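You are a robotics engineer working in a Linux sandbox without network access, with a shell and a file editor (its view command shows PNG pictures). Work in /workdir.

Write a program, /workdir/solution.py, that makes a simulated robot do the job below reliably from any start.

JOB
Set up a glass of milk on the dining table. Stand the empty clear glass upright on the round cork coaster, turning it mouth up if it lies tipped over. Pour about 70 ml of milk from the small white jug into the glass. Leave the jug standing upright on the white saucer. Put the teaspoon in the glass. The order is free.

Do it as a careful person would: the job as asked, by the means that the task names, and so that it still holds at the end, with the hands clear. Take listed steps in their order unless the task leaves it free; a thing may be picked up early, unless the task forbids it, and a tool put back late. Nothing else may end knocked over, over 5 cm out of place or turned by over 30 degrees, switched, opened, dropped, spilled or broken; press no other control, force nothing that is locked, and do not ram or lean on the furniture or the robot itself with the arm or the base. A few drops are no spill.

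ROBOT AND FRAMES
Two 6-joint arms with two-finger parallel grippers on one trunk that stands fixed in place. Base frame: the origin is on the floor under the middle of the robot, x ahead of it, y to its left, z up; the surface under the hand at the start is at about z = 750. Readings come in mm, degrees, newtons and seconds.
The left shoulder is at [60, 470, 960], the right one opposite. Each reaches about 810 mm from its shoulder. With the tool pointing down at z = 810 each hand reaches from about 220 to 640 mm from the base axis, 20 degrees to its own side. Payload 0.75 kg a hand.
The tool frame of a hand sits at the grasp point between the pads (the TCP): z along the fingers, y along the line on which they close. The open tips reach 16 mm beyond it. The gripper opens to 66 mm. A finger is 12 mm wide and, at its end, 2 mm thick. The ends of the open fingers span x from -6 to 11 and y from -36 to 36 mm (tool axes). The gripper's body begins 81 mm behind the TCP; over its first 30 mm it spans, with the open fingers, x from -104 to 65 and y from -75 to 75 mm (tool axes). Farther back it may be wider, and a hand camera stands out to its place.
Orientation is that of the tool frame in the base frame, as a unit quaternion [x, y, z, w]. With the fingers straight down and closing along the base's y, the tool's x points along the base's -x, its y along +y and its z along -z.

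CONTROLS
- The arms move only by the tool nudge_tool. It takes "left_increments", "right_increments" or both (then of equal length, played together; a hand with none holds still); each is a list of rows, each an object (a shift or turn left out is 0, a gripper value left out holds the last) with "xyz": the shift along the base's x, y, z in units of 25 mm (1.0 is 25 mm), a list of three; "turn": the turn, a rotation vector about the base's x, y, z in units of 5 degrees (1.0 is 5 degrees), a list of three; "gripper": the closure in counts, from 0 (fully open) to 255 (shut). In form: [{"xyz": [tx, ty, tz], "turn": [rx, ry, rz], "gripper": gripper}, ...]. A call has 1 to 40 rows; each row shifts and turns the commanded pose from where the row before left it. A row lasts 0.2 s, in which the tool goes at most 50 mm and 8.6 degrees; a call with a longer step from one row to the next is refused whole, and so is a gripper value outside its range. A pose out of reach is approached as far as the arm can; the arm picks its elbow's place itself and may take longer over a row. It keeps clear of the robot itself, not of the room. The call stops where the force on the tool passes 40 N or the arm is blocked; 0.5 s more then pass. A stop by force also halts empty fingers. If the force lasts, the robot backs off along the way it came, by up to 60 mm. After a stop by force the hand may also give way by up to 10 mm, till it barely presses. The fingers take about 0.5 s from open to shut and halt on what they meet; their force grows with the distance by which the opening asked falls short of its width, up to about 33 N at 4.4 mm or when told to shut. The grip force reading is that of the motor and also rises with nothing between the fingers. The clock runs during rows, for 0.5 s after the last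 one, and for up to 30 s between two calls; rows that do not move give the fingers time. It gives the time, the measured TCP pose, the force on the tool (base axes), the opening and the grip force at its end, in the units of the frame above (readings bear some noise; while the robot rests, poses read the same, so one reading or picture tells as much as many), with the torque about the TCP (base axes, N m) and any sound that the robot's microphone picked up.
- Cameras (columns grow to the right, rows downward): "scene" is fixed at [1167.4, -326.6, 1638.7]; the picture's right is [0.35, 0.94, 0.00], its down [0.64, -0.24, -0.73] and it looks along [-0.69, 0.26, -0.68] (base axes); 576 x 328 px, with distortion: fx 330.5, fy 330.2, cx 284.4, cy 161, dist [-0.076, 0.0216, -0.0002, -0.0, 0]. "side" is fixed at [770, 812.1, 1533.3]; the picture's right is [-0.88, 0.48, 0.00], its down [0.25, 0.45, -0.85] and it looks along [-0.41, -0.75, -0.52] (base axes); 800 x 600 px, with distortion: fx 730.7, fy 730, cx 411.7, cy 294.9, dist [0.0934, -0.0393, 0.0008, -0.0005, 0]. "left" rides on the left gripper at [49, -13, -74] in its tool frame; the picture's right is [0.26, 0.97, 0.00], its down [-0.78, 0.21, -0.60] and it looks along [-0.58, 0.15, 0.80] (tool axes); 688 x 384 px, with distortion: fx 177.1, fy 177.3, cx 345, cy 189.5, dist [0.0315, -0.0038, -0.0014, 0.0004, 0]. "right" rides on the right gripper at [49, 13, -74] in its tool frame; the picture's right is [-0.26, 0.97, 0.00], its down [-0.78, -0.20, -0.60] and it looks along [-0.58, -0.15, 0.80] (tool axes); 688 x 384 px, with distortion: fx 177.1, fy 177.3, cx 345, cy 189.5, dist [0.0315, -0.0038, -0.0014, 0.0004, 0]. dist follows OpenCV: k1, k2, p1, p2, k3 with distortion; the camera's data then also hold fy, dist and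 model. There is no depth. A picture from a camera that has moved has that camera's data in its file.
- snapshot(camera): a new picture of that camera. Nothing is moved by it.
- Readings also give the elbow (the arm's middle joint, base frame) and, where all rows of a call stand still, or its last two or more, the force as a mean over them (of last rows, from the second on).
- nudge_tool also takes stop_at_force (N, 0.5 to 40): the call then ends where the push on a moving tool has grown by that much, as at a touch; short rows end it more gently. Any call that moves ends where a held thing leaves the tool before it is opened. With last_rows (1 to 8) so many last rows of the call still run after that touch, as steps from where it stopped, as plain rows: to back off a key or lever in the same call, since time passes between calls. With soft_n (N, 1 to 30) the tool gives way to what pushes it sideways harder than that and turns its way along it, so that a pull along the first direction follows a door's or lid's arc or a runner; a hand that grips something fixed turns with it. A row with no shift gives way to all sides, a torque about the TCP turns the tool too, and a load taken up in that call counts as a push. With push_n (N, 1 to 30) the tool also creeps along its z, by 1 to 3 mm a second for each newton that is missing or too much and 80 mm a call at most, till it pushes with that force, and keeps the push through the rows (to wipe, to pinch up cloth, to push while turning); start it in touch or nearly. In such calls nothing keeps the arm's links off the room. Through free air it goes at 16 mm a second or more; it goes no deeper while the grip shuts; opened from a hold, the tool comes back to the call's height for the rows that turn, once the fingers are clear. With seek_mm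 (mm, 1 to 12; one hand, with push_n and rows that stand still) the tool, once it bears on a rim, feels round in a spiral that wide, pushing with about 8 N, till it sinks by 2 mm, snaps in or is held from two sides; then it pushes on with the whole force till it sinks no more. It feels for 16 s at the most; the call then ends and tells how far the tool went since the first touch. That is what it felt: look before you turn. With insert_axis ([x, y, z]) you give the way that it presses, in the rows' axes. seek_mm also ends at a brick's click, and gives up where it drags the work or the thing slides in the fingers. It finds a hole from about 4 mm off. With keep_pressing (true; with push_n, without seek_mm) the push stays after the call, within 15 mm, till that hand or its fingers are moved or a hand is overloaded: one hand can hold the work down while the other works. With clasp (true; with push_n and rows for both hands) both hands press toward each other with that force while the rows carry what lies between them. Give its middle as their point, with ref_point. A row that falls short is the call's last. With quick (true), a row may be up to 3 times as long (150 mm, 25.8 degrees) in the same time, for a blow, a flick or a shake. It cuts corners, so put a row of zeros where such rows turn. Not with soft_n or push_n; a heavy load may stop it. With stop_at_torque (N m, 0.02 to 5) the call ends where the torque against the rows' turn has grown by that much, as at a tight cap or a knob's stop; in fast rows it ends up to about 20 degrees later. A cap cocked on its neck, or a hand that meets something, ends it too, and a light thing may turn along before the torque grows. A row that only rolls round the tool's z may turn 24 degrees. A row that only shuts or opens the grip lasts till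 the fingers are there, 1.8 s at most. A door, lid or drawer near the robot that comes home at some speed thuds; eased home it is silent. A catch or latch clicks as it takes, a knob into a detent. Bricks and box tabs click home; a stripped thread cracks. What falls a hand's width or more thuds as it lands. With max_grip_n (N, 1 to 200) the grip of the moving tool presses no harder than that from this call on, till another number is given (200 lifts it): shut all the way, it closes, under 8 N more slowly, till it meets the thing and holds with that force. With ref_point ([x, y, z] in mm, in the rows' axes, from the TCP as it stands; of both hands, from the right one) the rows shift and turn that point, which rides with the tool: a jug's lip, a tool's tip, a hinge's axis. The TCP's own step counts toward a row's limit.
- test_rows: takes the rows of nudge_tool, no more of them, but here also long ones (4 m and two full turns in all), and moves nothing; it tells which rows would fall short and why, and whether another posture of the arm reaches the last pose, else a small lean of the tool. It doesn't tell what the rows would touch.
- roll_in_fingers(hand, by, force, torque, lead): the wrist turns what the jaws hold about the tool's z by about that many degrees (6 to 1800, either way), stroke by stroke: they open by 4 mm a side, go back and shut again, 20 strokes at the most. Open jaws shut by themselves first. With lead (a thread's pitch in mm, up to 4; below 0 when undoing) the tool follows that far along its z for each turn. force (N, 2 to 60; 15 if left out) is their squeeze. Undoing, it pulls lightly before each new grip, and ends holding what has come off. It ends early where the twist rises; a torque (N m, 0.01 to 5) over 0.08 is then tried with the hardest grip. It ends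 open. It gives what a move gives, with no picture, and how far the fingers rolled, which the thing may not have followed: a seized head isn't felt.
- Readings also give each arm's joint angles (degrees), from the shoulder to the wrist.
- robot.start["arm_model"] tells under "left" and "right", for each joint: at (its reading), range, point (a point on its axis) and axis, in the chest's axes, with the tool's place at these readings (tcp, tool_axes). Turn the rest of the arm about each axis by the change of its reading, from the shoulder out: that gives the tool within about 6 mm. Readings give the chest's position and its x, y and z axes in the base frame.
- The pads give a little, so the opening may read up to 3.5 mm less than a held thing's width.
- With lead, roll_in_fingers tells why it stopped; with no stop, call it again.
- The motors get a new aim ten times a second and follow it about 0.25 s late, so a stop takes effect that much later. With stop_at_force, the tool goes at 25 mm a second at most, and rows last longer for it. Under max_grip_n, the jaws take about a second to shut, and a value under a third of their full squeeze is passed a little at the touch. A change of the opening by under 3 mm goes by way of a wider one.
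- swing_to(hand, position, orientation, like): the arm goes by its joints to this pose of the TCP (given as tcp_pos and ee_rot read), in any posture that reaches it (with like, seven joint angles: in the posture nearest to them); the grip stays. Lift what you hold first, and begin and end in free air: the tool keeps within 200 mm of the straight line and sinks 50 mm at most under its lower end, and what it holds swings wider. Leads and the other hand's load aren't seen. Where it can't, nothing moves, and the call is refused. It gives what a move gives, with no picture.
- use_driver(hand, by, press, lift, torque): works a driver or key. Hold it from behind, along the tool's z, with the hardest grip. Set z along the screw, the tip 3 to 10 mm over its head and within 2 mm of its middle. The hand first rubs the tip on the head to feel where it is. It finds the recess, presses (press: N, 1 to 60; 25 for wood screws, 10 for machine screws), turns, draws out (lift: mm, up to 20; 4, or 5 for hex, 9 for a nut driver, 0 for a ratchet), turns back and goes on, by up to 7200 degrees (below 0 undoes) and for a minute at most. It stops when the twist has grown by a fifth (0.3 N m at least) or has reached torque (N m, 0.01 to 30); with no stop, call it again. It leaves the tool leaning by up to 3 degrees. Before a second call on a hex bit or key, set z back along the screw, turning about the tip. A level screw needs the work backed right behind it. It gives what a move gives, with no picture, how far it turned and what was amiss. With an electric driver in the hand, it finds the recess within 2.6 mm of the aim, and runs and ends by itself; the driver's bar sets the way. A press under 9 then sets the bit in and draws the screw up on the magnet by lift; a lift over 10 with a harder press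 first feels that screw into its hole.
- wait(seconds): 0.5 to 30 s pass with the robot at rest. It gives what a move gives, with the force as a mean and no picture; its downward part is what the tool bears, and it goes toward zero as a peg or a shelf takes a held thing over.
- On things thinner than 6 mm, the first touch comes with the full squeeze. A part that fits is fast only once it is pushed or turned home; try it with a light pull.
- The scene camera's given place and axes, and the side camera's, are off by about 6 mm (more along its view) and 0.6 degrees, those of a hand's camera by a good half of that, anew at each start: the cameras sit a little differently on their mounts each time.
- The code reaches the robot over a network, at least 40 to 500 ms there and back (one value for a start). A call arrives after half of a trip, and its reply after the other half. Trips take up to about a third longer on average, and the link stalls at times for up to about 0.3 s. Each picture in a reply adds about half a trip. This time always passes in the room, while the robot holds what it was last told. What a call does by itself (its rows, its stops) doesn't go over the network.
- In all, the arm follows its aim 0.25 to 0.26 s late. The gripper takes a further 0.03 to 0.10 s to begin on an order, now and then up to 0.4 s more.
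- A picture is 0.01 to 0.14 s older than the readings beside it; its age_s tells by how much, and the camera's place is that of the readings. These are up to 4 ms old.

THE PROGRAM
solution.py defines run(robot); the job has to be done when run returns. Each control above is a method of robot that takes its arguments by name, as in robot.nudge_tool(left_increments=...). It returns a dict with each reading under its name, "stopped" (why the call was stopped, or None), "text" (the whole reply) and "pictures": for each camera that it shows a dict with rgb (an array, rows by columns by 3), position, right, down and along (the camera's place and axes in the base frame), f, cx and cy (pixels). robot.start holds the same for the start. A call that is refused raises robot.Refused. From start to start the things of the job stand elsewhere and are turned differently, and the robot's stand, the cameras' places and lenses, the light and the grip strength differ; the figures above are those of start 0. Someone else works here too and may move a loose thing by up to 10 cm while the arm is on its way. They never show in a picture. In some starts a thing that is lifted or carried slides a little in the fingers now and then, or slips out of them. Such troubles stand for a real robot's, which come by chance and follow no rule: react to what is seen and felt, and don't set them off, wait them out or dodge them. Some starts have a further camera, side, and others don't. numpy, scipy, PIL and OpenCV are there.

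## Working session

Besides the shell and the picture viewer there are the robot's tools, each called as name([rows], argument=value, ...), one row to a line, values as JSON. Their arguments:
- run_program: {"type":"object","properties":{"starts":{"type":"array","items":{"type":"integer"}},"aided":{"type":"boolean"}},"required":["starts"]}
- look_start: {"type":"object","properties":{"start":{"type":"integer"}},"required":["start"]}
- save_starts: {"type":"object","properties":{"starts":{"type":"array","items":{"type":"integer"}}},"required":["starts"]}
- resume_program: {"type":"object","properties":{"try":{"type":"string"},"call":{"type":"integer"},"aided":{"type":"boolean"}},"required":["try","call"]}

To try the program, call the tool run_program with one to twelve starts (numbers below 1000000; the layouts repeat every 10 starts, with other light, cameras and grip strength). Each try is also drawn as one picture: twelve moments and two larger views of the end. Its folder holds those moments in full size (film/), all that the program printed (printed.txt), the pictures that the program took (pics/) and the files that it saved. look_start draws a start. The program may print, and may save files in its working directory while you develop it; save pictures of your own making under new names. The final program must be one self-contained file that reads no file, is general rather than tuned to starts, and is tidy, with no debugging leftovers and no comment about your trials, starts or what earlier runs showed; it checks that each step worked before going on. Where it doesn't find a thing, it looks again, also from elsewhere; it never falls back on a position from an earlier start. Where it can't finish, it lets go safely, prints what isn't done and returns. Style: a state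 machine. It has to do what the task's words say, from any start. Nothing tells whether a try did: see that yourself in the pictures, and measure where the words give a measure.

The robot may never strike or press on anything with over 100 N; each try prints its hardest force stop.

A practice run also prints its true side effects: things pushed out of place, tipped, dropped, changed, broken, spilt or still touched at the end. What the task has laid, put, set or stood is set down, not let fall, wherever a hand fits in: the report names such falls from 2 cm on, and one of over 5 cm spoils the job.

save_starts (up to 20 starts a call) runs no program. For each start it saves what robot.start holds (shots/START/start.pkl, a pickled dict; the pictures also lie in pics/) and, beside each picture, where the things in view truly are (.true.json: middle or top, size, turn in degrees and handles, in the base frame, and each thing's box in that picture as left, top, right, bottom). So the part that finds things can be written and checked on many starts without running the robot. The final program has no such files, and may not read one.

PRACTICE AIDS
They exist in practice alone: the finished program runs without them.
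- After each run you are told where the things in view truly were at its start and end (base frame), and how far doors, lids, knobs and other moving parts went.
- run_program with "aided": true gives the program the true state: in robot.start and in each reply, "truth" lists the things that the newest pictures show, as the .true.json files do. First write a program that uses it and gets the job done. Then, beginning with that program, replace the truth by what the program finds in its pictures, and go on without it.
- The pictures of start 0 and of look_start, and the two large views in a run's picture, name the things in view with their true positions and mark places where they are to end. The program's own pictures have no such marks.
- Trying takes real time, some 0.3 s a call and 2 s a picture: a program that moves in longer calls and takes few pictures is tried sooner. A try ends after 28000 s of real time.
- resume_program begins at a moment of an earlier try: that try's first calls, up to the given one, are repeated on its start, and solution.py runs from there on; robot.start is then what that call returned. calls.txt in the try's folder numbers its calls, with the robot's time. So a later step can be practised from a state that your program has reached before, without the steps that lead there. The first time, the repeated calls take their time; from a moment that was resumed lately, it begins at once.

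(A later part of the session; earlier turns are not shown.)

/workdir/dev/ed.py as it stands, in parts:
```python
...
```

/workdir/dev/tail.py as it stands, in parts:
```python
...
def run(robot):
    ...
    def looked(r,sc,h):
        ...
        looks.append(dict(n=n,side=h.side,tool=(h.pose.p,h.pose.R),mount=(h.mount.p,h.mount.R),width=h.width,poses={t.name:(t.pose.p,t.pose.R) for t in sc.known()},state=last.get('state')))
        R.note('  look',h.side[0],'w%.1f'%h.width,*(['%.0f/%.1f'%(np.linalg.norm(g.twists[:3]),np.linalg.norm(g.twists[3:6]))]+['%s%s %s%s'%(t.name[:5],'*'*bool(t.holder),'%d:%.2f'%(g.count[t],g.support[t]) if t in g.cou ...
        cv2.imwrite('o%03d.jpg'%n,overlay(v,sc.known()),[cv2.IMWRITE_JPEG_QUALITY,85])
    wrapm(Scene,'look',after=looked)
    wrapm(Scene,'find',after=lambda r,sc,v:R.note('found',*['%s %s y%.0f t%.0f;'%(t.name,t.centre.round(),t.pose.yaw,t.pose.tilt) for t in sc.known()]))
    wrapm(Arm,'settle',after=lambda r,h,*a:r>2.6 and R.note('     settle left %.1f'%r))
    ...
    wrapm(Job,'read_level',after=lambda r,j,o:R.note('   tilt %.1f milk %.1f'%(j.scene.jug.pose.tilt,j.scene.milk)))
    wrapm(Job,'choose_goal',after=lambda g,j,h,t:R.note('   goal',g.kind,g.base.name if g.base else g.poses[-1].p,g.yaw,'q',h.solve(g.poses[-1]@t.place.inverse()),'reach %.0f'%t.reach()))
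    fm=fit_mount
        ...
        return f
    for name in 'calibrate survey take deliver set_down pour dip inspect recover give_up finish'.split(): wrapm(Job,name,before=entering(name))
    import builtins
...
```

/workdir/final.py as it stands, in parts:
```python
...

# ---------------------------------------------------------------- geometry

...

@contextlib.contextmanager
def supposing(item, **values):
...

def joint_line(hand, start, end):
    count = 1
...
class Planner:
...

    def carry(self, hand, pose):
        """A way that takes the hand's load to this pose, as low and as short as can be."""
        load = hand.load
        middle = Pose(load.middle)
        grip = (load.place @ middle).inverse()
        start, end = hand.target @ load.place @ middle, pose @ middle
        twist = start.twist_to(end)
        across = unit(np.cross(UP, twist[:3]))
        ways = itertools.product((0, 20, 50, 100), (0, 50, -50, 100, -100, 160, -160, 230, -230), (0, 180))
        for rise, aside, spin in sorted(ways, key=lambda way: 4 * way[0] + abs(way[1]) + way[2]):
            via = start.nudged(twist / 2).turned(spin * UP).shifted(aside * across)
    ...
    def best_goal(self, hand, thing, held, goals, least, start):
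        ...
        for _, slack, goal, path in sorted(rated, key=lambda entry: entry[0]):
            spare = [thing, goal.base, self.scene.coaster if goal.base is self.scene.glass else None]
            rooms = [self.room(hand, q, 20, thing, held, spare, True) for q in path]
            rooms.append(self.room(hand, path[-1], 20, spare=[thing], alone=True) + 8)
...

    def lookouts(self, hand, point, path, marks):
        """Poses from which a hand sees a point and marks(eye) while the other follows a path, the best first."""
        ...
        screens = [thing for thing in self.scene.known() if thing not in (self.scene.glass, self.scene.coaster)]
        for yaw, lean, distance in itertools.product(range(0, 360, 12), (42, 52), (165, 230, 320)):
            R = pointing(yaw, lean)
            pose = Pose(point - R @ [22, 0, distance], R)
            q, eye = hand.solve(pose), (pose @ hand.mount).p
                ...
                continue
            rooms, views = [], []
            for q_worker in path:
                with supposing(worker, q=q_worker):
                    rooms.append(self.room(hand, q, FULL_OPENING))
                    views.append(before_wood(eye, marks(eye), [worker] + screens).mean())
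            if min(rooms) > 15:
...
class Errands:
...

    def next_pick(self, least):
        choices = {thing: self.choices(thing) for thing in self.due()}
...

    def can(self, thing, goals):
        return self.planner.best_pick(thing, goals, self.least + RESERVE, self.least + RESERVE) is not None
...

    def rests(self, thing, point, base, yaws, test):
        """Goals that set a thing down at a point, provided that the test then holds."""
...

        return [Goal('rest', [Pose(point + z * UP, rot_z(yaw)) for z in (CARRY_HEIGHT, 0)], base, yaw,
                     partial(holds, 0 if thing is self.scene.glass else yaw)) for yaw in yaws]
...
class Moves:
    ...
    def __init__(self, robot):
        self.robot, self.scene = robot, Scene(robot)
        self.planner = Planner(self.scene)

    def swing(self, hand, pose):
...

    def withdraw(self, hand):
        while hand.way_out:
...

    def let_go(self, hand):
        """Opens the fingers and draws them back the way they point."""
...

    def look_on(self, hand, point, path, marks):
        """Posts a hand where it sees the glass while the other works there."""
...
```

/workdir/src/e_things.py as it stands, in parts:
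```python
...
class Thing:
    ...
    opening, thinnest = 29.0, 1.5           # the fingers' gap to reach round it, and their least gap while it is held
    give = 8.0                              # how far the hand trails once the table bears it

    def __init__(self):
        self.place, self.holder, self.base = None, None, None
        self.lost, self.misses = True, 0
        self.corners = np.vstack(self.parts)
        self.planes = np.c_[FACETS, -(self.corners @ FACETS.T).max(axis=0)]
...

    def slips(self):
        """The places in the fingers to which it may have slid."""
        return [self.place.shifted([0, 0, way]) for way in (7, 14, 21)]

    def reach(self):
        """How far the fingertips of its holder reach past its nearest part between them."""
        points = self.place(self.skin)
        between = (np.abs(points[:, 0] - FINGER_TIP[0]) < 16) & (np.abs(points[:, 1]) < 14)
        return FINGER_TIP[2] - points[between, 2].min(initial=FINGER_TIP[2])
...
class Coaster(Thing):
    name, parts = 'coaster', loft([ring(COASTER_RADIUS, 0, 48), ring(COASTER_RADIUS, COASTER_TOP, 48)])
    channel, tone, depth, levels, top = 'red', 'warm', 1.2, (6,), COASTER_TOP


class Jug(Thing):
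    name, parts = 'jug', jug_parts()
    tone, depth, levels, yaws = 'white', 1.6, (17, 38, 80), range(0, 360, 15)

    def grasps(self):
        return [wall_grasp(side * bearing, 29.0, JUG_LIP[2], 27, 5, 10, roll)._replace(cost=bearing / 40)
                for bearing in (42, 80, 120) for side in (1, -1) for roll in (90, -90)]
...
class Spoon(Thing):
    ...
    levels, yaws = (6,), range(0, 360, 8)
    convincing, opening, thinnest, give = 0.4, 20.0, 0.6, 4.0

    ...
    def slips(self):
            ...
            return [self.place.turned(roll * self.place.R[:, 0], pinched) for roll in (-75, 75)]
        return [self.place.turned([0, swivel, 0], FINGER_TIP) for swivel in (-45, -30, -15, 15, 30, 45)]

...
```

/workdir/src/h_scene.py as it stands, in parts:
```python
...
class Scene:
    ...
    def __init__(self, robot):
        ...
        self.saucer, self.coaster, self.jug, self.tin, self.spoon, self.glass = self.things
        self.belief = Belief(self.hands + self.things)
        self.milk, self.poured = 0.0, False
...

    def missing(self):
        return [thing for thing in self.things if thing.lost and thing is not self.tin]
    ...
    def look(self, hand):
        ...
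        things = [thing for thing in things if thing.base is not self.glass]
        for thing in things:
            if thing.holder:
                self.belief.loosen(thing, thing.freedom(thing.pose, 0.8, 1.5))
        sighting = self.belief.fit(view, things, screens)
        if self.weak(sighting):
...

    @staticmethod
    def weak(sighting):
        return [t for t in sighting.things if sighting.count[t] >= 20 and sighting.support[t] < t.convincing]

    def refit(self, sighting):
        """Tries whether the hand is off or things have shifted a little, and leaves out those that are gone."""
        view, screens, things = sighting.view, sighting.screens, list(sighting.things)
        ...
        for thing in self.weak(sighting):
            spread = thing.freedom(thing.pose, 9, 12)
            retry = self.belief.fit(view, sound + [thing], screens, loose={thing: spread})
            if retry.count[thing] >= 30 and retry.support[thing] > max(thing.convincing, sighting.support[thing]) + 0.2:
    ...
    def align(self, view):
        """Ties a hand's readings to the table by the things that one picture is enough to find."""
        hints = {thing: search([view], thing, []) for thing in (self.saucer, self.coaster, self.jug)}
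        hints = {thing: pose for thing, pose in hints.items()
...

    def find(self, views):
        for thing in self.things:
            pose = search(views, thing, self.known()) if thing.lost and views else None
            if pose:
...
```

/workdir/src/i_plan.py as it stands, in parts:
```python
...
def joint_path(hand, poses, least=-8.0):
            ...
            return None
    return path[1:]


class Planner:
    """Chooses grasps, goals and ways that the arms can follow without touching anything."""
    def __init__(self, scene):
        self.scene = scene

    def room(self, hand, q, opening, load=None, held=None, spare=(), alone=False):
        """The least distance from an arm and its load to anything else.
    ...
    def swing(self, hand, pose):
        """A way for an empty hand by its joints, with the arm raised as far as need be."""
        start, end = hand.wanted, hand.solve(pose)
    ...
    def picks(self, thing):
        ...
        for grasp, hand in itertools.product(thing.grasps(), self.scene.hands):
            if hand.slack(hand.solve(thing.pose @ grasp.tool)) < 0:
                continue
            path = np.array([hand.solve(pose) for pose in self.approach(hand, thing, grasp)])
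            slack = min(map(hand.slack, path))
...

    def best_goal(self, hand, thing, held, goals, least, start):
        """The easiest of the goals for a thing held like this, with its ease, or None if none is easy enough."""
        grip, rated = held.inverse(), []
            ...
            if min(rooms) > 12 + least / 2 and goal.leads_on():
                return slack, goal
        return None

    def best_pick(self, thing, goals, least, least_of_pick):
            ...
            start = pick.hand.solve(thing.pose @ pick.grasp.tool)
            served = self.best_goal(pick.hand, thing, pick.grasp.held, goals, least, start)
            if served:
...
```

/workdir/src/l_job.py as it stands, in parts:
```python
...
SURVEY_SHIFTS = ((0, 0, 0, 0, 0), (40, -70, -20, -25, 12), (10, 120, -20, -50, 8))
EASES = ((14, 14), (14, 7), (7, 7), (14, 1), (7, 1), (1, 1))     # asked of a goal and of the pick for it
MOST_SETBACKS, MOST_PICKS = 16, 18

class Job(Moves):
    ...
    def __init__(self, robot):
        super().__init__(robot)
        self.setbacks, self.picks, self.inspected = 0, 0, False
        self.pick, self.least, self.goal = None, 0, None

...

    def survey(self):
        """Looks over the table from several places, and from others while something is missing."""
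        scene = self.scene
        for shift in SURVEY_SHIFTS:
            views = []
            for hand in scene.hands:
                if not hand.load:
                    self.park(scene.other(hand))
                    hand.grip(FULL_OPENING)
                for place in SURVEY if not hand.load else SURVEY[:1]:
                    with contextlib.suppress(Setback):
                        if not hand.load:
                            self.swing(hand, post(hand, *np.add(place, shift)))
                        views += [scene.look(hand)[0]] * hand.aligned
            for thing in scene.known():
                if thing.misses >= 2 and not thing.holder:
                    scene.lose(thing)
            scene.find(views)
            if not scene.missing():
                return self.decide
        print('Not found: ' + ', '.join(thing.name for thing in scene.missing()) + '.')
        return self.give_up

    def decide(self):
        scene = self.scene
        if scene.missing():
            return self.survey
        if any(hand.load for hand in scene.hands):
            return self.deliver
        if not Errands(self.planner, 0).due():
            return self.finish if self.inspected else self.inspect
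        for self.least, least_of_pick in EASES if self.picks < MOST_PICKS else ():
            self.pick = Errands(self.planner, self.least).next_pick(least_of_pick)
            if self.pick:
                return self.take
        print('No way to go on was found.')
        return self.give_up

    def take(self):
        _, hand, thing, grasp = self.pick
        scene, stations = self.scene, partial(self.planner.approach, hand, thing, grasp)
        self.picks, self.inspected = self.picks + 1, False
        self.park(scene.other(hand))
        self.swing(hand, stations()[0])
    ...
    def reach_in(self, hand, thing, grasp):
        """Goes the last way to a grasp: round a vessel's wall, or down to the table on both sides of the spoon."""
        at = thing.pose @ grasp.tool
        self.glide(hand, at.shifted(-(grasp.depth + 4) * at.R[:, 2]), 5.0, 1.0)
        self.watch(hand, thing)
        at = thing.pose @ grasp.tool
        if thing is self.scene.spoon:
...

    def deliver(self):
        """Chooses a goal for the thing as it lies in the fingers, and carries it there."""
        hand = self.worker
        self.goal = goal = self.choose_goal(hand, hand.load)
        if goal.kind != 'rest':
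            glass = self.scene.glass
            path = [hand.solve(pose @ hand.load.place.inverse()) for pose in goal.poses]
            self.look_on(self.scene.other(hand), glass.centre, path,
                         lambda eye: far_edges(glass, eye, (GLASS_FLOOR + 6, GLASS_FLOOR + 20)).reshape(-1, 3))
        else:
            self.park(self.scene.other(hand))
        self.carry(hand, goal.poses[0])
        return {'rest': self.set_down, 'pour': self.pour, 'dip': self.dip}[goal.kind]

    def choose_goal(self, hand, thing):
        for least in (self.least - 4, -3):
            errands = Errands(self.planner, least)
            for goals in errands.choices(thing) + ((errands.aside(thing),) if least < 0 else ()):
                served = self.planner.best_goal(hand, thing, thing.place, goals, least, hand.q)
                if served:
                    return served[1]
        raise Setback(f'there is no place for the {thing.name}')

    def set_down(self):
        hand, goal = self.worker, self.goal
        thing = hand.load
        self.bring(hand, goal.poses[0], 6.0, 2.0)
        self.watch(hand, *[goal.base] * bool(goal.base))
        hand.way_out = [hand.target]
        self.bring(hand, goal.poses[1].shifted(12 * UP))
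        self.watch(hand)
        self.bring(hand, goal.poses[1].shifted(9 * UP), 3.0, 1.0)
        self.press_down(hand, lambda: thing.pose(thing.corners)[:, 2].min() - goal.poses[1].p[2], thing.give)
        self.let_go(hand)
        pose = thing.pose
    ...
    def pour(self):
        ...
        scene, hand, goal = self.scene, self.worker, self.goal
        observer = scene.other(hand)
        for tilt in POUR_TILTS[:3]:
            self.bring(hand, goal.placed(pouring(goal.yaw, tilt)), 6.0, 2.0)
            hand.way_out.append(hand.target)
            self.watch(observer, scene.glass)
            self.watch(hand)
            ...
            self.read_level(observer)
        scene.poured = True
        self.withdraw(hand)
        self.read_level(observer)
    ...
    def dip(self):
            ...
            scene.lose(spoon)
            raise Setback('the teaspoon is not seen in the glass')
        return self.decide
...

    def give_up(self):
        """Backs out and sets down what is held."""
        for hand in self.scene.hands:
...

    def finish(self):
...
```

View /workdir/viz/a.png

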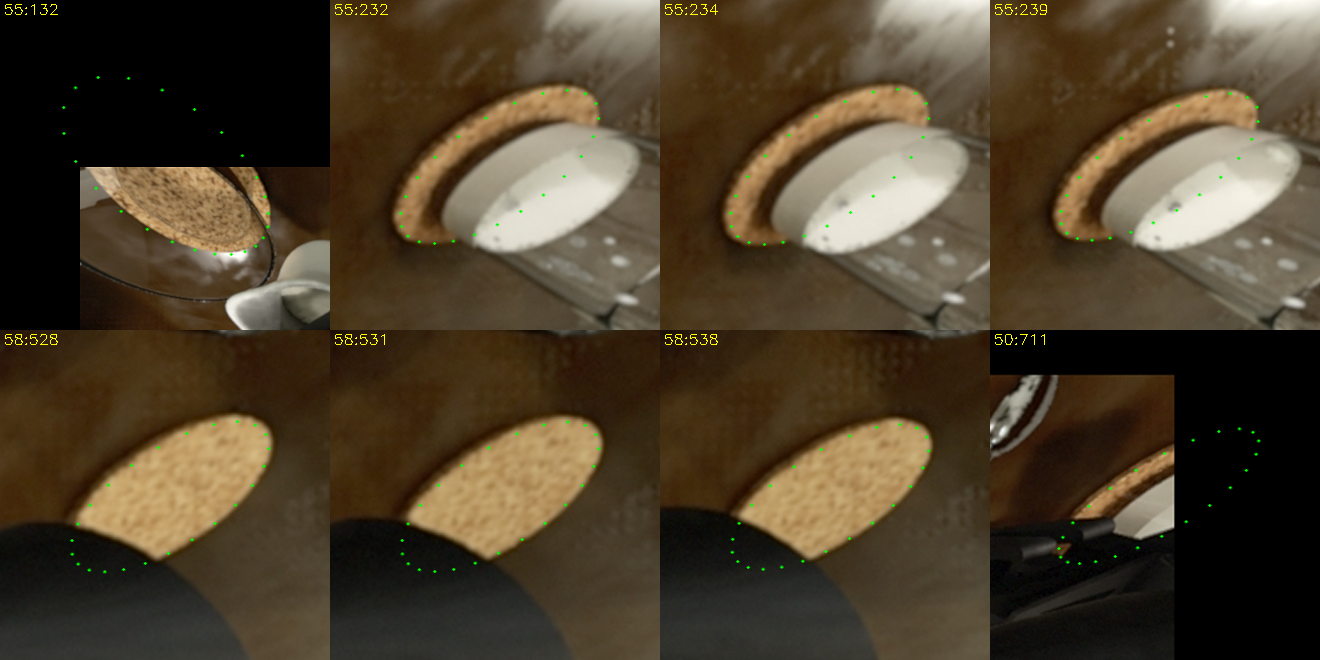

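```bash
cd /workdir && cat > /tmp/f.py <<'E'
exec(open('/workdir/dev/ed.py').read())
sub('e_things.py','''1.2, (6,), COASTER_TOP
''','''1.2, (6,), COASTER_TOP

    def marks(self, view, relative):
        """Its side may be lit or dark, so its lower edge counts only where the side hardly shows."""
        points, normals = view.silhouette(self.parts, relative)
        side = view.pixels(relative(points)) - view.pixels(relative(points + COASTER_TOP * UP))
        sure = (points[:, 2] > COASTER_TOP / 2) | ((side * normals).sum(axis=1) < 1.8)
        return [Mark(points[sure], normals[sure], self.channel, True)]
''')
sub('e_things.py',"        points = self.place(self.skin)\n","        points = self.place(self.corners)\n")
sub('e_things.py',"    give = 8.0  ","    secure = 17.0                           # how far the fingertips have to reach for a safe hold\n    give = 8.0  ")
sub('e_things.py',"convincing, opening, thinnest, give = 0.4, 20.0, 0.6, 4.0","convincing, opening, thinnest, secure, give = 0.4, 20.0, 0.6, 0.0, 4.0")
sub('e_things.py',"        self.lost, self.misses = True, 0\n","        self.lost, self.misses, self.stops = True, 0, 0\n")
between('e_things.py','''    def slips(self):
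        """The places''',"    def reach(self):",'''    def slips(self):
        """The places that it may have in the fingers by now, the likeliest first."""
        return [self.place.shifted([0, 0, way]) for way in (0, 7, 14, 21)]

''')
sub('e_things.py',"(-45, -30, -15, 15, 30, 45)","(0, -15, 15, -30, 30, -45, 45)")
sub('h_scene.py',"""        for thing in things:
            if thing.holder:
                self.belief.loosen(thing, thing.freedom(thing.pose, 0.8, 1.5))
""","""        if hand.load:
            self.follow(view, hand.load, screens)
        for thing in things:
            if thing.holder:
                self.belief.loosen(thing, thing.freedom(thing.pose, 0.8, 1.5))
""")
sub('h_scene.py','''    @staticmethod
    def weak(''','''    def follow(self, view, thing, screens):
        """Finds out whether a held thing has slid in the fingers."""
        spread, rated = thing.freedom(thing.pose, 2.5, 5), []
        for place in thing.slips():
            with supposing(thing, place=place):
                fit = self.belief.fit(view, [thing], screens, loose={thing: spread})
            rated.append(fit.support[thing] * fit.count[thing] / (fit.count[thing] + 20))
        best = np.argmax(rated) if max(rated) > max(rated[0] + 0.12, 0.3) else 0
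        place = thing.slips()[best]
        if sum(place.gap(thing.place)) > 1:
            thing.place = place
            self.belief.restart(thing, spread)

    @staticmethod
    def weak(''')
sub('h_scene.py',"            spread = thing.freedom(thing.pose, 9, 12)\n","            spread = thing.freedom(thing.pose, *((3, 6) if thing.holder else (9, 12)))\n")
sub('h_scene.py',"for thing in (self.saucer, self.coaster, self.jug)}","for thing in self.landmarks}")
sub('h_scene.py',"        self.belief = Belief(","        self.landmarks = self.things[:3]\n        self.belief = Belief(")
sub('h_scene.py','''    def find(self, views):
        for thing in self.things:
''','''    def find(self, views, things):
        """Searches these views for those of the things that are lost or were missed in their places."""
        for thing in things:
            if thing.misses >= 2 and not thing.holder:
                self.lose(thing)
        for thing in things:
''')
s=open('/workdir/src/i_plan.py').read(); i=s.index('@contextlib.contextmanager'); j=s.index('def joint_line'); blk=s[i:j]
sub('i_plan.py',blk,''); sub('a_base.py','# ---------------------------------------------------------------- geometry',blk+'# ---------------------------------------------------------------- geometry')

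between('j_errands.py',"    def next_pick(","    def can(",'')
sub('j_errands.py','''    def rests(self, thing, point, base, yaws, test):''','''    def nearby(self, thing):
        """Lists of goals on the bare table for a held thing, from right beneath it to farther off."""
        pose, spots = thing.pose, self.aside(thing)
        beneath = self.rests(thing, np.r_[pose.p[:2], TABLE], None, [pose.yaw], None, 12.0) * int(pose.tilt < 30)
        return [beneath] + [[goal for goal in spots if apart(goal.steps[0].p, pose.p) < way] for way in (70, 150, 900)]

    def rests(self, thing, point, base, yaws, test, height=CARRY_HEIGHT):''')
sub('j_errands.py',"for z in (CARRY_HEIGHT, 0)]","for z in (height, 0)]")
sub('i_plan.py',"            spare = [thing, goal.base, self.scene.coaster if goal.base is self.scene.glass else None]\n","            spare = [thing, goal.base, self.scene.coaster if goal.base is self.scene.glass else None]\n")

between('k_moves.py',"    def carry(self","    def withdraw(",'''    def carry(self, hand, pose):
        """Takes the hand's load to a pose by a free way, looking now and then."""
        path, reach = self.planner.carry(hand, pose), hand.load.reach()
        for stretch in np.array_split(path, 1 + len(path) // 14):
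            hand.run(stretch)
            self.check_grip(hand)
            self.watch(hand)
            self.check_hold(hand, reach)

''')
sub('k_moves.py','''    def let_go(''','''    @staticmethod
    def check_hold(hand, reach_before):
        if hand.load.reach() < min(reach_before - 4, hand.load.secure):
            raise Setback(f'the {hand.load.name} has slid in the fingers')

    def let_go(''')
between('k_moves.py',"    def look_on(",None,'''    def look_on(self, hand, path):
        """Posts a hand where it will see the glass while the other follows a path, at a place not tried before."""
        glass = self.scene.glass
        for pose in self.planner.lookouts(hand, path):
            if all(pose.gap(other)[0] > 60 for other in self.blind):
                with contextlib.suppress(Setback):
                    way = self.planner.swing(hand, pose)
                    break
        else:
            self.blind = []
            raise Setback(f'the {hand.side} hand finds no place to watch the glass from')
        hand.grip(FULL_OPENING)
        hand.run(way)
        self.watch(hand)
        if glass.misses:
            self.watch_glass(hand)

    def watch_glass(self, observer):
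        try:
            return self.watch(observer, self.scene.glass)
        except Setback:
            self.blind.append(observer.pose)
            raise
''')
sub('k_moves.py',"        self.planner = Planner(self.scene)\n","        self.planner, self.blind = Planner(self.scene), []\n")
between('i_plan.py',"    def lookouts(","        for yaw, lean, distance",'''    def lookouts(self, hand, path):
        """Poses from which a hand sees the milk in the glass while the other follows a path, the best first."""
        worker, glass, found = self.scene.other(hand), self.scene.glass, []
        screens = [thing for thing in self.scene.known() if thing not in (glass, self.scene.coaster)]
''')
sub('i_plan.py',"Pose(point - R @ [22, 0, distance], R)","Pose(glass.centre - R @ [22, 0, distance], R)")
sub('i_plan.py',"            rooms, views = [], []\n","            rooms, views, marks = [], [], np.vstack(far_edges(glass, eye, (GLASS_FLOOR + 6, GLASS_FLOOR + 20)))\n")
sub('i_plan.py',"before_wood(eye, marks(eye),","before_wood(eye, marks,")

sub('l_job.py',"self.watch(observer, scene.glass)","self.watch_glass(observer)",0)
sub('l_job.py',"EASES = ((14, 14), (14, 7), (7, 7), (14, 1), (7, 1), (1, 1))     #","EASES = ((14, 14), (14, 7), (10, 7), (7, 7), (14, 1), (7, 1), (1, 1))     #")
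between('l_job.py',"    def survey(self):","    def take(self):",'''    def survey(self):
        """Looks over the table from several places, and from others while something is missing."""
        scene = self.scene
        for shift in SURVEY_SHIFTS:
            views = []
            for hand in scene.hands:
                views += self.sweep(hand, [np.add(place, shift) for place in SURVEY])
                if not scene.other(hand).aligned:
                    scene.find(views, scene.landmarks)
            scene.find(views, scene.things)
            if not scene.missing() and all(hand.aligned for hand in scene.hands):
                return self.decide
            if scene.holding():
                return self.put_down
        print('Not found: ' + ', '.join(thing.name for thing in scene.missing()) + '.')
        return self.give_up

    def decide(self):
        """Picks the easiest next step. A stop on the way counts the less, the more of them a thing has made."""
        scene = self.scene
        if scene.missing():
            return self.survey
        if scene.holding():
            return self.deliver
        due = Errands(self.planner, 0).due()
        if not due:
            return self.finish if self.inspected else self.inspect
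        options = sorted(itertools.product(range(len(EASES)), (False, True), due),
                         key=lambda option: option[0] + option[1] * (0.5 + 2 * option[2].stops))
        for level, stop, thing in options if self.picks < MOST_PICKS else ():
            self.least, least_of_pick = EASES[level]
            goals = Errands(self.planner, self.least).choices(thing)[stop]
            self.pick = self.planner.best_pick(thing, goals, self.least, least_of_pick)
            if self.pick:
                return self.take
        print('No way to go on was found.')
        return self.give_up

''')
sub('k_moves.py',"    @staticmethod\n    def press_down",'''    def sweep(self, hand, places):
        """The views from these places; a hand with a load looks from where it is."""
        if hand.load:
            return [self.scene.look(hand)[0]]
        self.park(self.scene.other(hand))
        hand.grip(FULL_OPENING)
        views = []
        for place in places:
            with contextlib.suppress(Setback):
                self.swing(hand, post(hand, *place))
                views += [self.scene.look(hand)[0]] * hand.aligned
        return views

    @staticmethod
    def press_down''')
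sub('h_scene.py',"    def missing(self):","    def holding(self):\n        return any(hand.load for hand in self.hands)\n\n    def missing(self):")
between('l_job.py',"    def deliver(self):","    def set_down(self):",'''    def deliver(self):
        """Chooses a goal for the thing as it lies in the fingers, and carries it there."""
        hand, thing = self.worker, self.worker.load
        self.goal = goal = self.choose_goal(hand, thing) if thing.reach() >= thing.secure else None
        if not goal:
            return self.put_down
        if goal.kind == 'rest':
            thing.stops += not goal.base and not (thing is self.scene.glass and thing.pose.tilt > 45)
            self.park(self.scene.other(hand))
        else:
            self.look_on(self.scene.other(hand), [hand.solve(pose @ thing.place.inverse()) for pose in goal.poses])
        self.carry(hand, goal.poses[0])
        return {'rest': self.set_down, 'pour': self.pour, 'dip': self.dip}[goal.kind]

    def choose_goal(self, hand, thing):
        for least in (self.least, 1):
            for goals in Errands(self.planner, least).choices(thing):
                served = self.planner.best_goal(hand, thing, thing.place, goals, least - RESERVE, hand.q)
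                if served:
                    return served[1]
        return None

    def put_down(self):
        """Takes the held thing to the nearest free place, so that it can be picked up anew."""
        hand, thing = self.worker, self.worker.load
        for goals in Errands(self.planner, 0).nearby(thing):
            served = self.planner.best_goal(hand, thing, thing.place, goals, -4, hand.q)
            if served:
                self.goal = served[1]
                self.carry(hand, self.goal.poses[0])
                return self.set_down
        raise Setback(f'there is no place for the {thing.name}')

''')
between('l_job.py',"        observer = scene.other(hand)\n        for tilt","        scene.poured = True",'''        observer, reach = scene.other(hand), scene.jug.reach()
        for tilt in POUR_TILTS[:3]:
            self.bring(hand, goal.placed(pouring(goal.yaw, tilt)), 6.0, 2.0)
            hand.way_out.append(hand.target)
            self.watch_glass(observer)
            self.watch(hand)
        while scene.milk < MILK_WANTED - MILK_MARGIN and tilt < STEEPEST:
            self.check_hold(hand, reach)
            step = max(0.55 * (MILK_WANTED - scene.milk) / MILK_PER_DEGREE, self.tilted - 5 - tilt)
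            tilt += np.clip(step, 0.7, 3.0)
            self.tilted = max(self.tilted, tilt)
            self.bring(hand, goal.placed(pouring(goal.yaw, tilt)), 3.0, 2.5)
            self.watch(hand)
            self.read_level(observer)
''')
sub('l_job.py',"        scene.poured = True\n","        scene.poured, scene.jug.stops = True, 0\n")
sub('l_job.py',"self.pick, self.least, self.goal = None, 0, None","self.pick, self.least, self.goal, self.tilted = None, 0, None, 0.0")
between('l_job.py',"    def give_up(self):","    def finish(",'''    def give_up(self):
        """Backs out and sets down what is held."""
        for _ in range(3):
            with contextlib.suppress(Setback):
                self.recover()
                if self.scene.holding():
                    self.put_down()
                    self.set_down()
        return self.finish

''')
sub('/workdir/dev/tail.py',"sc,v:R.note('found'","sc,v,th:len(th)>3 and R.note('found'")
sub('/workdir/dev/tail.py',"after=lambda g,j,h,t:R.note(","after=lambda g,j,h,t:g and R.note(")
sub('/workdir/dev/tail.py',"deliver set_down","deliver put_down set_down")
sub('/workdir/dev/tail.py',"'*'*bool(t.holder)","'*r%.0f'%t.reach() if t.holder else ''")
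E
python /tmp/f.py && ./mk.sh && python -m pyflakes final.py 2>/dev/null; cat dev/kin.py
```

```text
"""planner-only test: ideal arms, perfect sight"""
exec(open('/workdir/dev/off.py').read())
LAY=[((403,176),(371,-311,88),(626,-424),(454,-15,-138),(445,-113)),((339,80),(319,-188,7),(542,-344),(466,147,-60),(479,-86)),((304,41),(399,-157,133),(651,-286),(441,163,112),(482,-103)),
((298,-36),(463,-225,91),(627,-268),(563,28,136),(479,-86)),((313,-30),(311,-177,97),(536,-406),(443,161,-173),(479,-86)),((368,-33),(377,-324,1),(576,-279),(632,109,-177),(474,-131)),
((338,3),(362,-296,108),(543,-270),(578,70,74),(479,-86)),((251,135),(412,-349,-83),(652,-283),(635,123,157),(479,-86)),((319,170),(319,-273,-84),(664,-396),(473,184,81),(479,-86)),((367,-23),(309,-271,-12),(498,-466),(571,181,-78),(479,-86))]
START=pickle.load(open('/workdir/runs/010_start40/log.pkl','rb'))[0][1]
class R(Fake):
    def wait(s,seconds): pass
def ideal_run(h,path,grip=None,**o):
    h.q=h.wanted=np.array(path[-1]); h.reading=h.forward(h.q); h.rows=getattr(h,'rows',0)+len(path); h.minq3=min(getattr(h,'minq3',99),min(q[2] for q in path))
Arm.run=ideal_run; Arm.settle=lambda h,*a,**k:0
def grip(h,o,**k): h.width=max(o,4)
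Arm.grip=grip
Scene.look=lambda s,h:(None,s.known())
def press(h,height,give): h.run([h.solve(h.target.shifted(-height()*UP))])
Moves.press_down=staticmethod(press)
_attach=Scene.attach
def attach(s,t,h): _attach(s,t,h); t.place=JOB.pick.grasp.held
Scene.attach=attach
def milk_in(g,v):
    global MILK
    MILK=max(MILK,(JOB.scene.jug.pose.tilt-55)*5.4); return MILK
def trial(n,move=None,verbose=True):
    global JOB,MILK
    MILK=0; JOB=job=Job(R(START)); s=job.scene; c,j,sa,sp,g=LAY[n]
    P={s.coaster:Pose([*c,750]),s.jug:Pose(np.r_[j[:2],750]-18.1*towards(j[2]),rot_z(j[2])),s.saucer:Pose([*sa,750]),s.spoon:Pose([*sp[:2],750],rot_z(sp[2])),s.glass:lying(g,180),s.tin:Pose([600,-100,750])}
    for t in P: s.lay(t,P[t])
    if move: move(s)
    for h in s.hands: h.run([h.solve(post(h,*PARKING))])
    state=job.decide; out=[]; t0=time.time(); sb=0
    while state:
        name=state.__name__
        try:
            for h in s.hands: h.minq3=99
            if name=='report': ok=s.glass_is_placed() and s.jug_is_placed() and s.spoon.base and s.poured; break
            state=state()
            if name=='take': p=job.pick; tip=p.grasp.tool(FINGER_TIP); out.append('\n   %s %s e%.0f(L%d) %s q3 %.0f'%(p.hand.side[0],p.thing.name,p.ease,job.least,'x%.0f c%.0f'%(tip[0],p.grasp.cost) if p.thing is s.spoon else 'b%.0f'%heading(tip),p.hand.minq3))
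            if name=='deliver': g=job.goal; out.append('-> %s %s y%d'%(g.kind,g.base.name if g.base else g.poses[-1].p[:2].astype(int),g.yaw))
            if name in('set_down','pour','dip'): out.append('q3 %.0f'%job.worker.minq3)
        except Setback as e:
            out.append('\n   !! %s: %s'%(name,e)); sb+=1; state=job.recover if sb<3 else job.report
    if verbose or not ok or sb: print(n,'OK' if ok else 'FAILED','%.0fs'%(time.time()-t0),*out,flush=True)
    return ok,sb,job.picks
if __name__=='__main__':
    for n in map(int,sys.argv[1:] or range(10)): trial(n)
```

```bash
cd /workdir && cat > /tmp/f.py <<'E'
exec(open('/workdir/dev/ed.py').read())
sub('k_moves.py',"""            hand.run(stretch)
            self.check_grip(hand)
            self.watch(hand)
            self.check_hold(hand, reach)
""","""            self.check_hold(hand, min(reach - 4, hand.load.secure))
            hand.run(stretch)
            self.check_grip(hand)
            self.watch(hand)
""")
sub('k_moves.py',"""(hand, reach_before):
        if hand.load.reach() < min(reach_before - 4, hand.load.secure):""","""(hand, least):
        if hand.load.reach() < least:""")
sub('l_job.py',"        observer, reach = scene.other(hand), scene.jug.reach()\n        for tilt in POUR_TILTS[:3]:\n","        observer = scene.other(hand)\n        for tilt in POUR_TILTS[:3]:\n            self.check_hold(hand, scene.jug.secure)\n")
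sub('l_job.py',"self.check_hold(hand, reach)","self.check_hold(hand, scene.jug.secure - 3)")
k='/workdir/dev/kin.py'
sub(k,"def press(h,height,give):","def press(h,height,*a):")
sub(k,"t.place=JOB.pick.grasp.held","t.place=JOB.pick.grasp.held.turned(RNG.normal(0,1,3)*[2,4,1.5],FINGER_TIP).shifted([0,0,abs(RNG.normal(0,2))*(t is not s.spoon)])")
sub(k,"def milk_in(","RNG=np.random.default_rng(0); dark_share=lambda *a:1\nScene.find=lambda *a:None\n_lay=Scene.lay\ndef lay(s,t,p,*a): _lay(s,t,p.nudged(RNG.normal(0,1,6)*[3,3,0,0,0,3]) if t.holder else p,*a)\nScene.lay=lay\ndef milk_in(")
sub(k,"name=='report'","name in('finish','inspect')")
sub(k,"job.report","job.finish")
sub(k,"if name=='deliver': g=job.goal;","if name in('deliver','put_down') and job.goal: g=job.goal;")
sub(k,"    for h in s.hands: h.run([h.solve(post(h,*PARKING))])","    for h in s.hands: h.aligned=True; h.run([h.solve(post(h,*PARKING))])")
E
python /tmp/f.py && ./mk.sh && (python dev/kin.py 0 2 4 6 8 > /tmp/k1.txt 2>&1 & python dev/kin.py 1 3 5 7 9 > /tmp/k2.txt 2>&1; wait; cat /tmp/k1.txt /tmp/k2.txt | tr -d '\n' | sed -E 's/([0-9] (OK|FAILED))/\n\1/g; s/   / |/g; s/ -> / >/g; s/ q3 /q/g; s/teaspoon/spoon/g')
```

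```text
0 OK 5s | r glass e25(L14) b180q99 >rest [290 -50] y90q93 | r jug e25(L14) b-42q93 >pour glass y315q80 >rest saucer y270q63 | l glass e25(L14) b0q69 >rest coaster y120q99 | r spoon e25(L14) x3 c3q67 >rest [390 |0] y240q76 | l spoon e23(L14) x-48 c0q59 >dip glass y240q72No way to go on was found.
2 FAILED 5s | r jug e25(L14) b42q97 >rest [ 340 -150] y150q99 | r jug e25(L14) b42q99 >rest [ 332 -156] y144q99 | r jug e25(L14) b42q99 >rest [ 326 -154] y136q99 | r jug e25(L14) b42q99 >rest [ 325 -161] y143q99 | r jug e25(L14) b42q99 >rest [ 314 -152] y149q99 | r jug e25(L14) b42q99 >rest [ 307 -145] y146q99 | r jug e25(L14) b42q99 >rest [ 305 -149] y147q99 | r jug e25(L14) b42q99 >rest [ 298 -149] y151q99 | r jug e25(L14) b42q99 >rest [ 294 -150] y147q99 | r jug e25(L14) b42q99 >rest [ 286 -147] y150q99 | r jug e25(L14) b42q99 >rest [ 282 -149] y155q99 | r jug e25(L14) b42q99 >rest [ 274 -156] y148q99 | r jug e25(L14) b42q99 >rest [ 340 -150] y150q99 | r jug e25(L14) b42q99 >rest [ 337 -157] y147q99 | r jug e25(L14) b42q99 >rest [ 335 -163] y144q99 | r jug e25(L14) b42q99 >rest [ 330 -161] y147q99 | r jug e25(L14) b42q99 >rest [ 323 -152] y154q99 | r jug e25(L14) b42q99 >rest [ 321 -162] y164q99No way to go on was found.
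4 FAILED 4s | r jug e25(L14) b42q99 >rest [ 312 -184] y95q96 | r jug e25(L14) b42q99 >rest [ 307 -184] y91q99 | r jug e25(L14) b42q99 >rest [ 308 -179] y86q99 | r jug e25(L14) b42q99 >rest [ 307 -169] y94q98 | r jug e25(L14) b42q99 >rest [ 304 -171] y93q99 | r jug e25(L14) b42q99 >rest [ 298 -166] y97q99 | r jug e25(L14) b42q99 >rest [ 287 -154] y99q94 | r jug e25(L14) b42q99 >rest [ 280 -154] y101q99 | r jug e25(L14) b42q99 >rest [ 276 -148] y100q98 | r jug e25(L14) b42q99 >rest [ 277 -142] y104q98 | r jug e25(L14) b42q99 >rest [ 279 -133] y103q90 | r jug e25(L14) b42q95 >rest [ 272 -129] y95q95 | r jug e25(L14) b42q98 >rest [ 257 -135] y97q99 | r jug e25(L14) b42q99 >rest [ 246 -138] y97q99 | r jug e25(L14) b-42q96 >rest [ 246 -133] y99q84 | r jug e25(L14) b-42q89 >rest [ 290 -150] y120q89 | r jug e25(L14) b42q90 >rest [ 284 -147] y121q99 | r jug e25(L14) b42q99 >rest [ 278 -148] y124q99
6 OK 2s | r glass e25(L14) b180q98 >rest coaster y105q72 | r jug e25(L14) b-42q74 >pour glass y330q69 >rest saucer y300q81 | l spoon e19(L14) x-11 c16q61 >rest [490 100] y30q85 | l spoon e24(L14) x-48 c0q60 >dip glass y45q64
8 OK 2s | r glass e25(L14) b180q98 >rest [290 -50] y90q95 | r jug e25(L14) b-42q99 >pour glass y315q74 >rest saucer y210q56 | l glass e25(L14) b0q68 >rest coaster y105q99 | l spoon e25(L14) x-48 c0q71 >dip glass y30q91
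1 OK 3s | r glass e16(L14) b180q98 >rest [290 -50] y90q93 | r jug e25(L14) b-42q94 >pour glass y315q80 >rest saucer y285q85 | l glass e25(L14) b0q69 >rest coaster y105q93 | l spoon e25(L14) x-48 c0q87 >dip glass y45q85
3 FAILED 6s | r glass e25(L14) b180q98 >rest coaster y105q89 | r jug e25(L14) b-42q71 >pour glass y330q77 >rest saucer y240q62 | l spoon e17(L14) x2 c12q61 >rest [440  50] y90q69 | l spoon e25(L14) x-13 c3q68 >rest [440  50] y90q68 | r spoon e22(L14) x-34 c6q67 | !! deliver: there is no free way for the spoon | !! deliver: there is no free way for the spoon | !! deliver: there is no free way for the spoon
5 OK 3s | r glass e25(L14) b180q99 >rest coaster y90q73 | r jug e25(L14) b-42q77 >pour glass y315q70 >rest saucer y285q76 | l spoon e13(L14) x2 c12q61 >rest [490 150] y240q71 | l spoon e25(L14) x-48 c0q70 >dip glass y180q72
7 FAILED 12s | r glass e25(L10) b180q98 >rest [290 -50] y90q90 | r jug e25(L14) b-42q93 >pour glass y315q85 >rest saucer y255q52 | l glass e25(L14) b0q68 >rest coaster y105q99 | l spoon e17(L14) x3 c19q64 >rest [390 -50] y120q71 | r spoon e25(L14) x-48 c0q76 | !! deliver: there is no free way for the spoon | !! deliver: there is no free way for the spoon | !! deliver: there is no free way for the spoon
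9 OK 1s | r glass e25(L14) b180q98 >rest coaster y90q79 | r jug e25(L14) b42q82 >pour glass y150q71 >rest saucer y45q84 | l spoon e22(L14) x-48 c0q58 >dip glass y180q69
```

```bash
cd /workdir && cat > /tmp/f.py <<'E'
exec(open('/workdir/dev/ed.py').read())
sub('j_errands.py',"if not self.frees_glass() else []","if thing.holder or not self.frees_glass() else []")
sub('i_plan.py','''    def best_goal(self, hand, thing, held, goals, least, start):
        """The easiest of the goals for a thing held like this, with its ease, or None if none is easy enough."""''','''    def served(self, hand, thing, held, goals, least, start):
        """The goals that are easy enough for a thing held like this, each with its ease, the easiest first."""''')
sub('i_plan.py',"""                return slack, goal
        return None
""",'''                yield slack, goal

    def best_goal(self, hand, goals, least):
        """The easiest of the goals to which the hand can carry its load, or None."""
        for _, goal in itertools.islice(self.served(hand, hand.load, hand.load.place, goals, least, hand.q), 8):
            with contextlib.suppress(Setback):
                self.carry(hand, goal.poses[0])
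                return goal
        return None
''')
sub('i_plan.py',"served = self.best_goal(pick.hand, thing, pick.grasp.held, goals, least, start)","served = next(self.served(pick.hand, thing, pick.grasp.held, goals, least, start), None)")
sub('i_plan.py',"        self.scene = scene\n","        self.scene = scene\n        self.fruitless, self.blind = [], []     # tool poses of picks and of lookouts that came to nothing\n")
sub('i_plan.py',"""            if hand.slack(hand.solve(thing.pose @ grasp.tool)) < 0:
                continue
""","""            at = thing.pose @ grasp.tool
            if hand.slack(hand.solve(at)) < 0 or sum(sum(at.gap(other)) < 30 for other in self.fruitless) > 1:
                continue
""")
between('i_plan.py',"    def lookouts(",None,'''    def lookouts(self, hand, way, work):
        """Poses from which a hand sees the milk in the glass while the other comes this way and works there."""
        worker, glass, found = self.scene.other(hand), self.scene.glass, []
        screens = [thing for thing in self.scene.known() if thing not in (glass, self.scene.coaster)]
        for yaw, lean, distance in itertools.product(range(0, 360, 12), (42, 52), (165, 230, 320)):
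            R = pointing(yaw, lean)
            pose = Pose(glass.centre - R @ [22, 0, distance], R)
            q, eye = hand.solve(pose), (pose @ hand.mount).p
            if hand.slack(q) < 2 or any(pose.gap(other)[0] < 60 for other in self.blind):
                continue
            rooms, views, marks = [], [], np.vstack(far_edges(glass, eye, (GLASS_FLOOR + 6, GLASS_FLOOR + 20)))
            for q_worker in work + way[::3]:
                with supposing(worker, q=q_worker):
                    rooms.append(self.room(hand, q, FULL_OPENING))
                    if len(views) < len(work):
                        views.append(before_wood(eye, marks, [worker] + screens).mean())
            if min(rooms) > 20:
                merit = min(hand.slack(q), 15) + min(*rooms, 45) / 2 + 60 * min(views) + lean / 4 - distance / 4
                found.append((merit, pose))
        return [pose for _, pose in sorted(found, key=lambda entry: -entry[0])]
''')
sub('i_plan.py',"""                return path
        raise Setback(f'there is no free way for the {load.name}')""","""                return path
        if load is self.scene.spoon:
            return self.swing(hand, end @ grip)
        raise Setback(f'there is no free way for the {load.name}')""")
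sub('i_plan.py','"""A way for an empty hand by its joints,','"""A way for a hand by its joints,')
between('k_moves.py',"    def look_on(","        hand.grip(FULL_OPENING)\n        hand.run(way)",'''    def look_on(self, hand, goal):
        """Posts a hand where it will see the glass while the other takes its load to a goal there."""
        glass, worker = self.scene.glass, self.scene.other(hand)
        work = [worker.solve(pose @ worker.load.place.inverse()) for pose in goal.poses]
        for pose in self.planner.lookouts(hand, self.planner.carry(worker, goal.poses[0]), work):
            with contextlib.suppress(Setback):
                way = self.planner.swing(hand, pose)
                break
        else:
            self.planner.blind = []
            raise Setback(f'the {hand.side} hand finds no place to watch the glass from')
''')
sub('k_moves.py',"self.blind.append","self.planner.blind.append")
sub('k_moves.py',"self.planner, self.blind = Planner(self.scene), []","self.planner = Planner(self.scene)")
between('l_job.py',"    def deliver(self):","    def set_down(self):",'''    def deliver(self):
        """Chooses a goal for the thing as it lies in the fingers, and carries it there."""
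        hand, thing, other = self.worker, self.worker.load, self.scene.other(self.worker)
        if thing.reach() < thing.secure or self.tries == MOST_TRIES:
            return self.put_down
        self.tries += 1
        self.park(other)
        self.goal = goal = self.choose_goal(hand, thing)
        if not goal:
            return self.put_down
        if goal.kind != 'rest':
            self.look_on(other, goal)
        elif not goal.base and not (thing is self.scene.glass and thing.pose.tilt > 45):
            thing.stops += 1
        self.carry(hand, goal.poses[0])
        return {'rest': self.set_down, 'pour': self.pour, 'dip': self.dip}[goal.kind]

    def choose_goal(self, hand, thing):
        for least in (self.least, 1):
            for goals in Errands(self.planner, least).choices(thing):
                goal = self.planner.best_goal(hand, goals, least - RESERVE)
                if goal:
                    return goal
        return None

    def put_down(self):
        """Takes the held thing to the nearest free place, so that it can be picked up anew."""
        hand = self.worker
        for goals in Errands(self.planner, 0).nearby(hand.load):
            self.goal = self.planner.best_goal(hand, goals, -4)
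            if self.goal:
                self.carry(hand, self.goal.poses[0])
                return self.set_down
        raise Setback(f'there is no place for the {hand.load.name}')

''')
sub('l_job.py',"MOST_SETBACKS, MOST_PICKS = 16, 18","MOST_SETBACKS, MOST_PICKS, MOST_TRIES = 24, 22, 3")
sub('l_job.py',"self.setbacks, self.picks, self.inspected = 0, 0, False","self.setbacks, self.picks, self.tries, self.inspected = 0, 0, 0, False")
sub('l_job.py',"self.picks, self.inspected = self.picks + 1, False\n","self.picks, self.tries, self.inspected = self.picks + 1, 0, False\n        self.planner.fruitless.append(stations()[2])\n")
sub('l_job.py',"scene.poured, scene.jug.stops = True, 0","scene.poured, scene.jug.stops, self.tries = True, 0, 0")
sub('i_plan.py',"self.fruitless, self.blind = [], []     # tool poses of picks and of lookouts that came to nothing","self.tried, self.blind = [], []     # tool poses of the picks so far, and of lookouts that showed nothing")
sub('i_plan.py',"self.fruitless","self.tried"); sub('l_job.py',"planner.fruitless","planner.tried")
sub('i_plan.py',"for other in self.tried) > 1:","for other in self.tried) > 2:")
E
python /tmp/f.py && ./mk.sh && cat > dev/kk.sh <<'E'
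#!/bin/bash
cd /workdir; python dev/kin.py 0 2 4 6 8 > /tmp/k1.txt 2>&1 & python dev/kin.py 1 3 5 7 9 > /tmp/k2.txt 2>&1; wait; cat /tmp/k1.txt /tmp/k2.txt | tr -d '\n' | sed -E 's/([0-9] (OK|FAILED))/\n\1/g; s/   / |/g; s/ -> / >/g; s/ q3 /q/g; s/teaspoon/spoon/g' | cut -c1-420
E
chmod +x dev/kk.sh; dev/kk.sh
```

```text
0 OK 6s | r glass e25(L14) b180q99 >rest [290 -50] y90q93 | r jug e25(L14) b-42q93 >pour glass y315q80 >rest saucer y270q63 | l glass e25(L14) b0q69 >rest coaster y120q99 | r spoon e25(L14) x3 c3q67 >rest [390 |0] y240q76 | l spoon e23(L14) x-48 c0q59 >dip glass y240q72
2 OK 4s | r jug e25(L14) b42q97 >rest [ 490 -250] y120q98 | r glass e25(L14) b180q99 >rest coaster y90q58 | r jug e25(L14) b-42q59 >pour glass y330q58 >rest saucer y240q52 | l spoon e25(L14) x-48 c0q69 >dip glass y30q70
4 OK 3s | r jug e25(L14) b42q99 >rest [ 390 -250] y90q99 | r glass e25(L14) b180q98 >rest coaster y105q86 | r jug e25(L14) b-42q86 >pour glass y315q73 >rest saucer y285q88 | l spoon e25(L14) x-48 c0q71 >dip glass y180q73
6 OK 3s | r glass e25(L14) b180q98 >rest coaster y105q65 | r jug e25(L14) b-42q67 >pour glass y330q64 >rest saucer y315q72 | l spoon e19(L14) x-11 c16q61 >rest [490 100] y30q78 | l spoon e24(L14) x-48 c0q60 >dip glass y45q66
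8 OK 3s | r glass e25(L14) b180q98 >rest [290 -50] y90q95 | r jug e25(L14) b-42q99 >pour glass y315q78 >rest saucer y210q58 | l glass e25(L14) b0q68 >rest coaster y105q99 | l spoon e25(L14) x-48 c0q71 >dip glass y30q92
1 OK 3s | r glass e16(L14) b180q98 >rest [290 -50] y90q93 | r jug e25(L14) b-42q94 >pour glass y315q80 >rest saucer y285q85 | l glass e25(L14) b0q69 >rest coaster y105q93 | l spoon e25(L14) x-48 c0q87 >dip glass y45q85
3 OK 5s | r glass e25(L14) b180q98 >rest coaster y105q89 | r jug e25(L14) b-42q71 >pour glass y330q77 >rest saucer y240q62 | l spoon e17(L14) x2 c12q61 >rest [440  50] y90q69 | l spoon e25(L14) x-13 c3q68 >rest [440  50] y90q68 | r spoon e22(L14) x-34 c6q67 >dip glass y150q66
5 OK 4s | r glass e25(L14) b180q99 >rest coaster y90q79 | r jug e25(L14) b42q82 >pour glass y150q73 >rest saucer y105q71 | l spoon e13(L14) x2 c12q61 >rest [490 150] y240q73 | l spoon e25(L14) x-48 c0q68 >dip glass y180q69
7 OK 14s | r glass e25(L10) b180q98 >rest [290 -50] y90q91 | r jug e25(L14) b-42q93 >pour glass y315q82 >rest saucer y240q53 | l glass e25(L14) b0q70 >rest coaster y105q99 | l spoon e17(L14) x3 c19q64 >rest [390  50] y90q76 | r spoon e25(L14) x-35 c3q64 >dip glass y210q62
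9 OK 2s | r glass e25(L14) b180q98 >rest coaster y90q66 | r jug e25(L14) b-42q72 >pour glass y315q52 >rest saucer y270q94 | l spoon e22(L14) x-48 c0q58 >dip glass y180q72
```

```bash
cd /workdir && cat > dev/kinr.py <<'E'
"""random layouts and random shifts for the planner"""
__name__='x'; exec(open('/workdir/dev/kin.py').read())
def layout(r,wide):
    def move(s):
        while True:
            U=r.uniform
            P={s.coaster:Pose([U(250,410),U(-40,185),750]),s.jug:Pose([U(300,465),U(-350,-150),750],rot_z(U(0,360))),s.saucer:Pose([U(495,665),U(-470,-260),750]),s.spoon:Pose([U(440,640),U(-20,190),750],rot_z(U(0,360))),
               s.glass:lying((479+U(-35,5),-86+U(-45,5)),180+U(-8,8)) if r.random()<.8 else Pose([U(400,500),U(-150,-50),750]),s.tin:Pose([600,-100,750])}
            if wide: t=s.things[r.choice([0,1,2,4,5])]; P[t]=P[t].shifted(U(40,100)*towards(U(0,360)))
            for t in P: t.place=P[t]
            if all(a.distance(b.pose(b.skin)).min()>15 for a in P for b in P if a is not b) and min(t.pose(t.corners)[:,0].min() for t in P)>200: break
        global DESC; DESC=' '.join('%s(%.0f,%.0f,%.0f)'%(t.name[:5],*t.centre[:2],t.pose.yaw if t is not s.glass else t.pose.tilt) for t in P if t is not s.tin)
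    return move
if sys.argv[1]=='one':
    k=int(sys.argv[2]); trial(0,layout(np.random.default_rng(k),k%2),True); print(DESC)
else:
  for k in range(int(sys.argv[1]),int(sys.argv[2])):
    t0=time.time(); import io
    b=io.StringIO()
    with contextlib.redirect_stdout(b): ok,sb,n=trial(0,layout(np.random.default_rng(k),k%2),True)
    import re; q=min(map(int,re.findall(r'q3 (\d+)',b.getvalue())),default=0)
    print(k,'OK' if ok else 'FAILED','sb',sb,'picks',n,'q3',q,'%.0fs'%(time.time()-t0),DESC if not ok or sb else '',flush=True)
E
nohup python dev/kinr.py 0 120 > /tmp/kr.txt 2>&1 &
```

```text
(no output)
```

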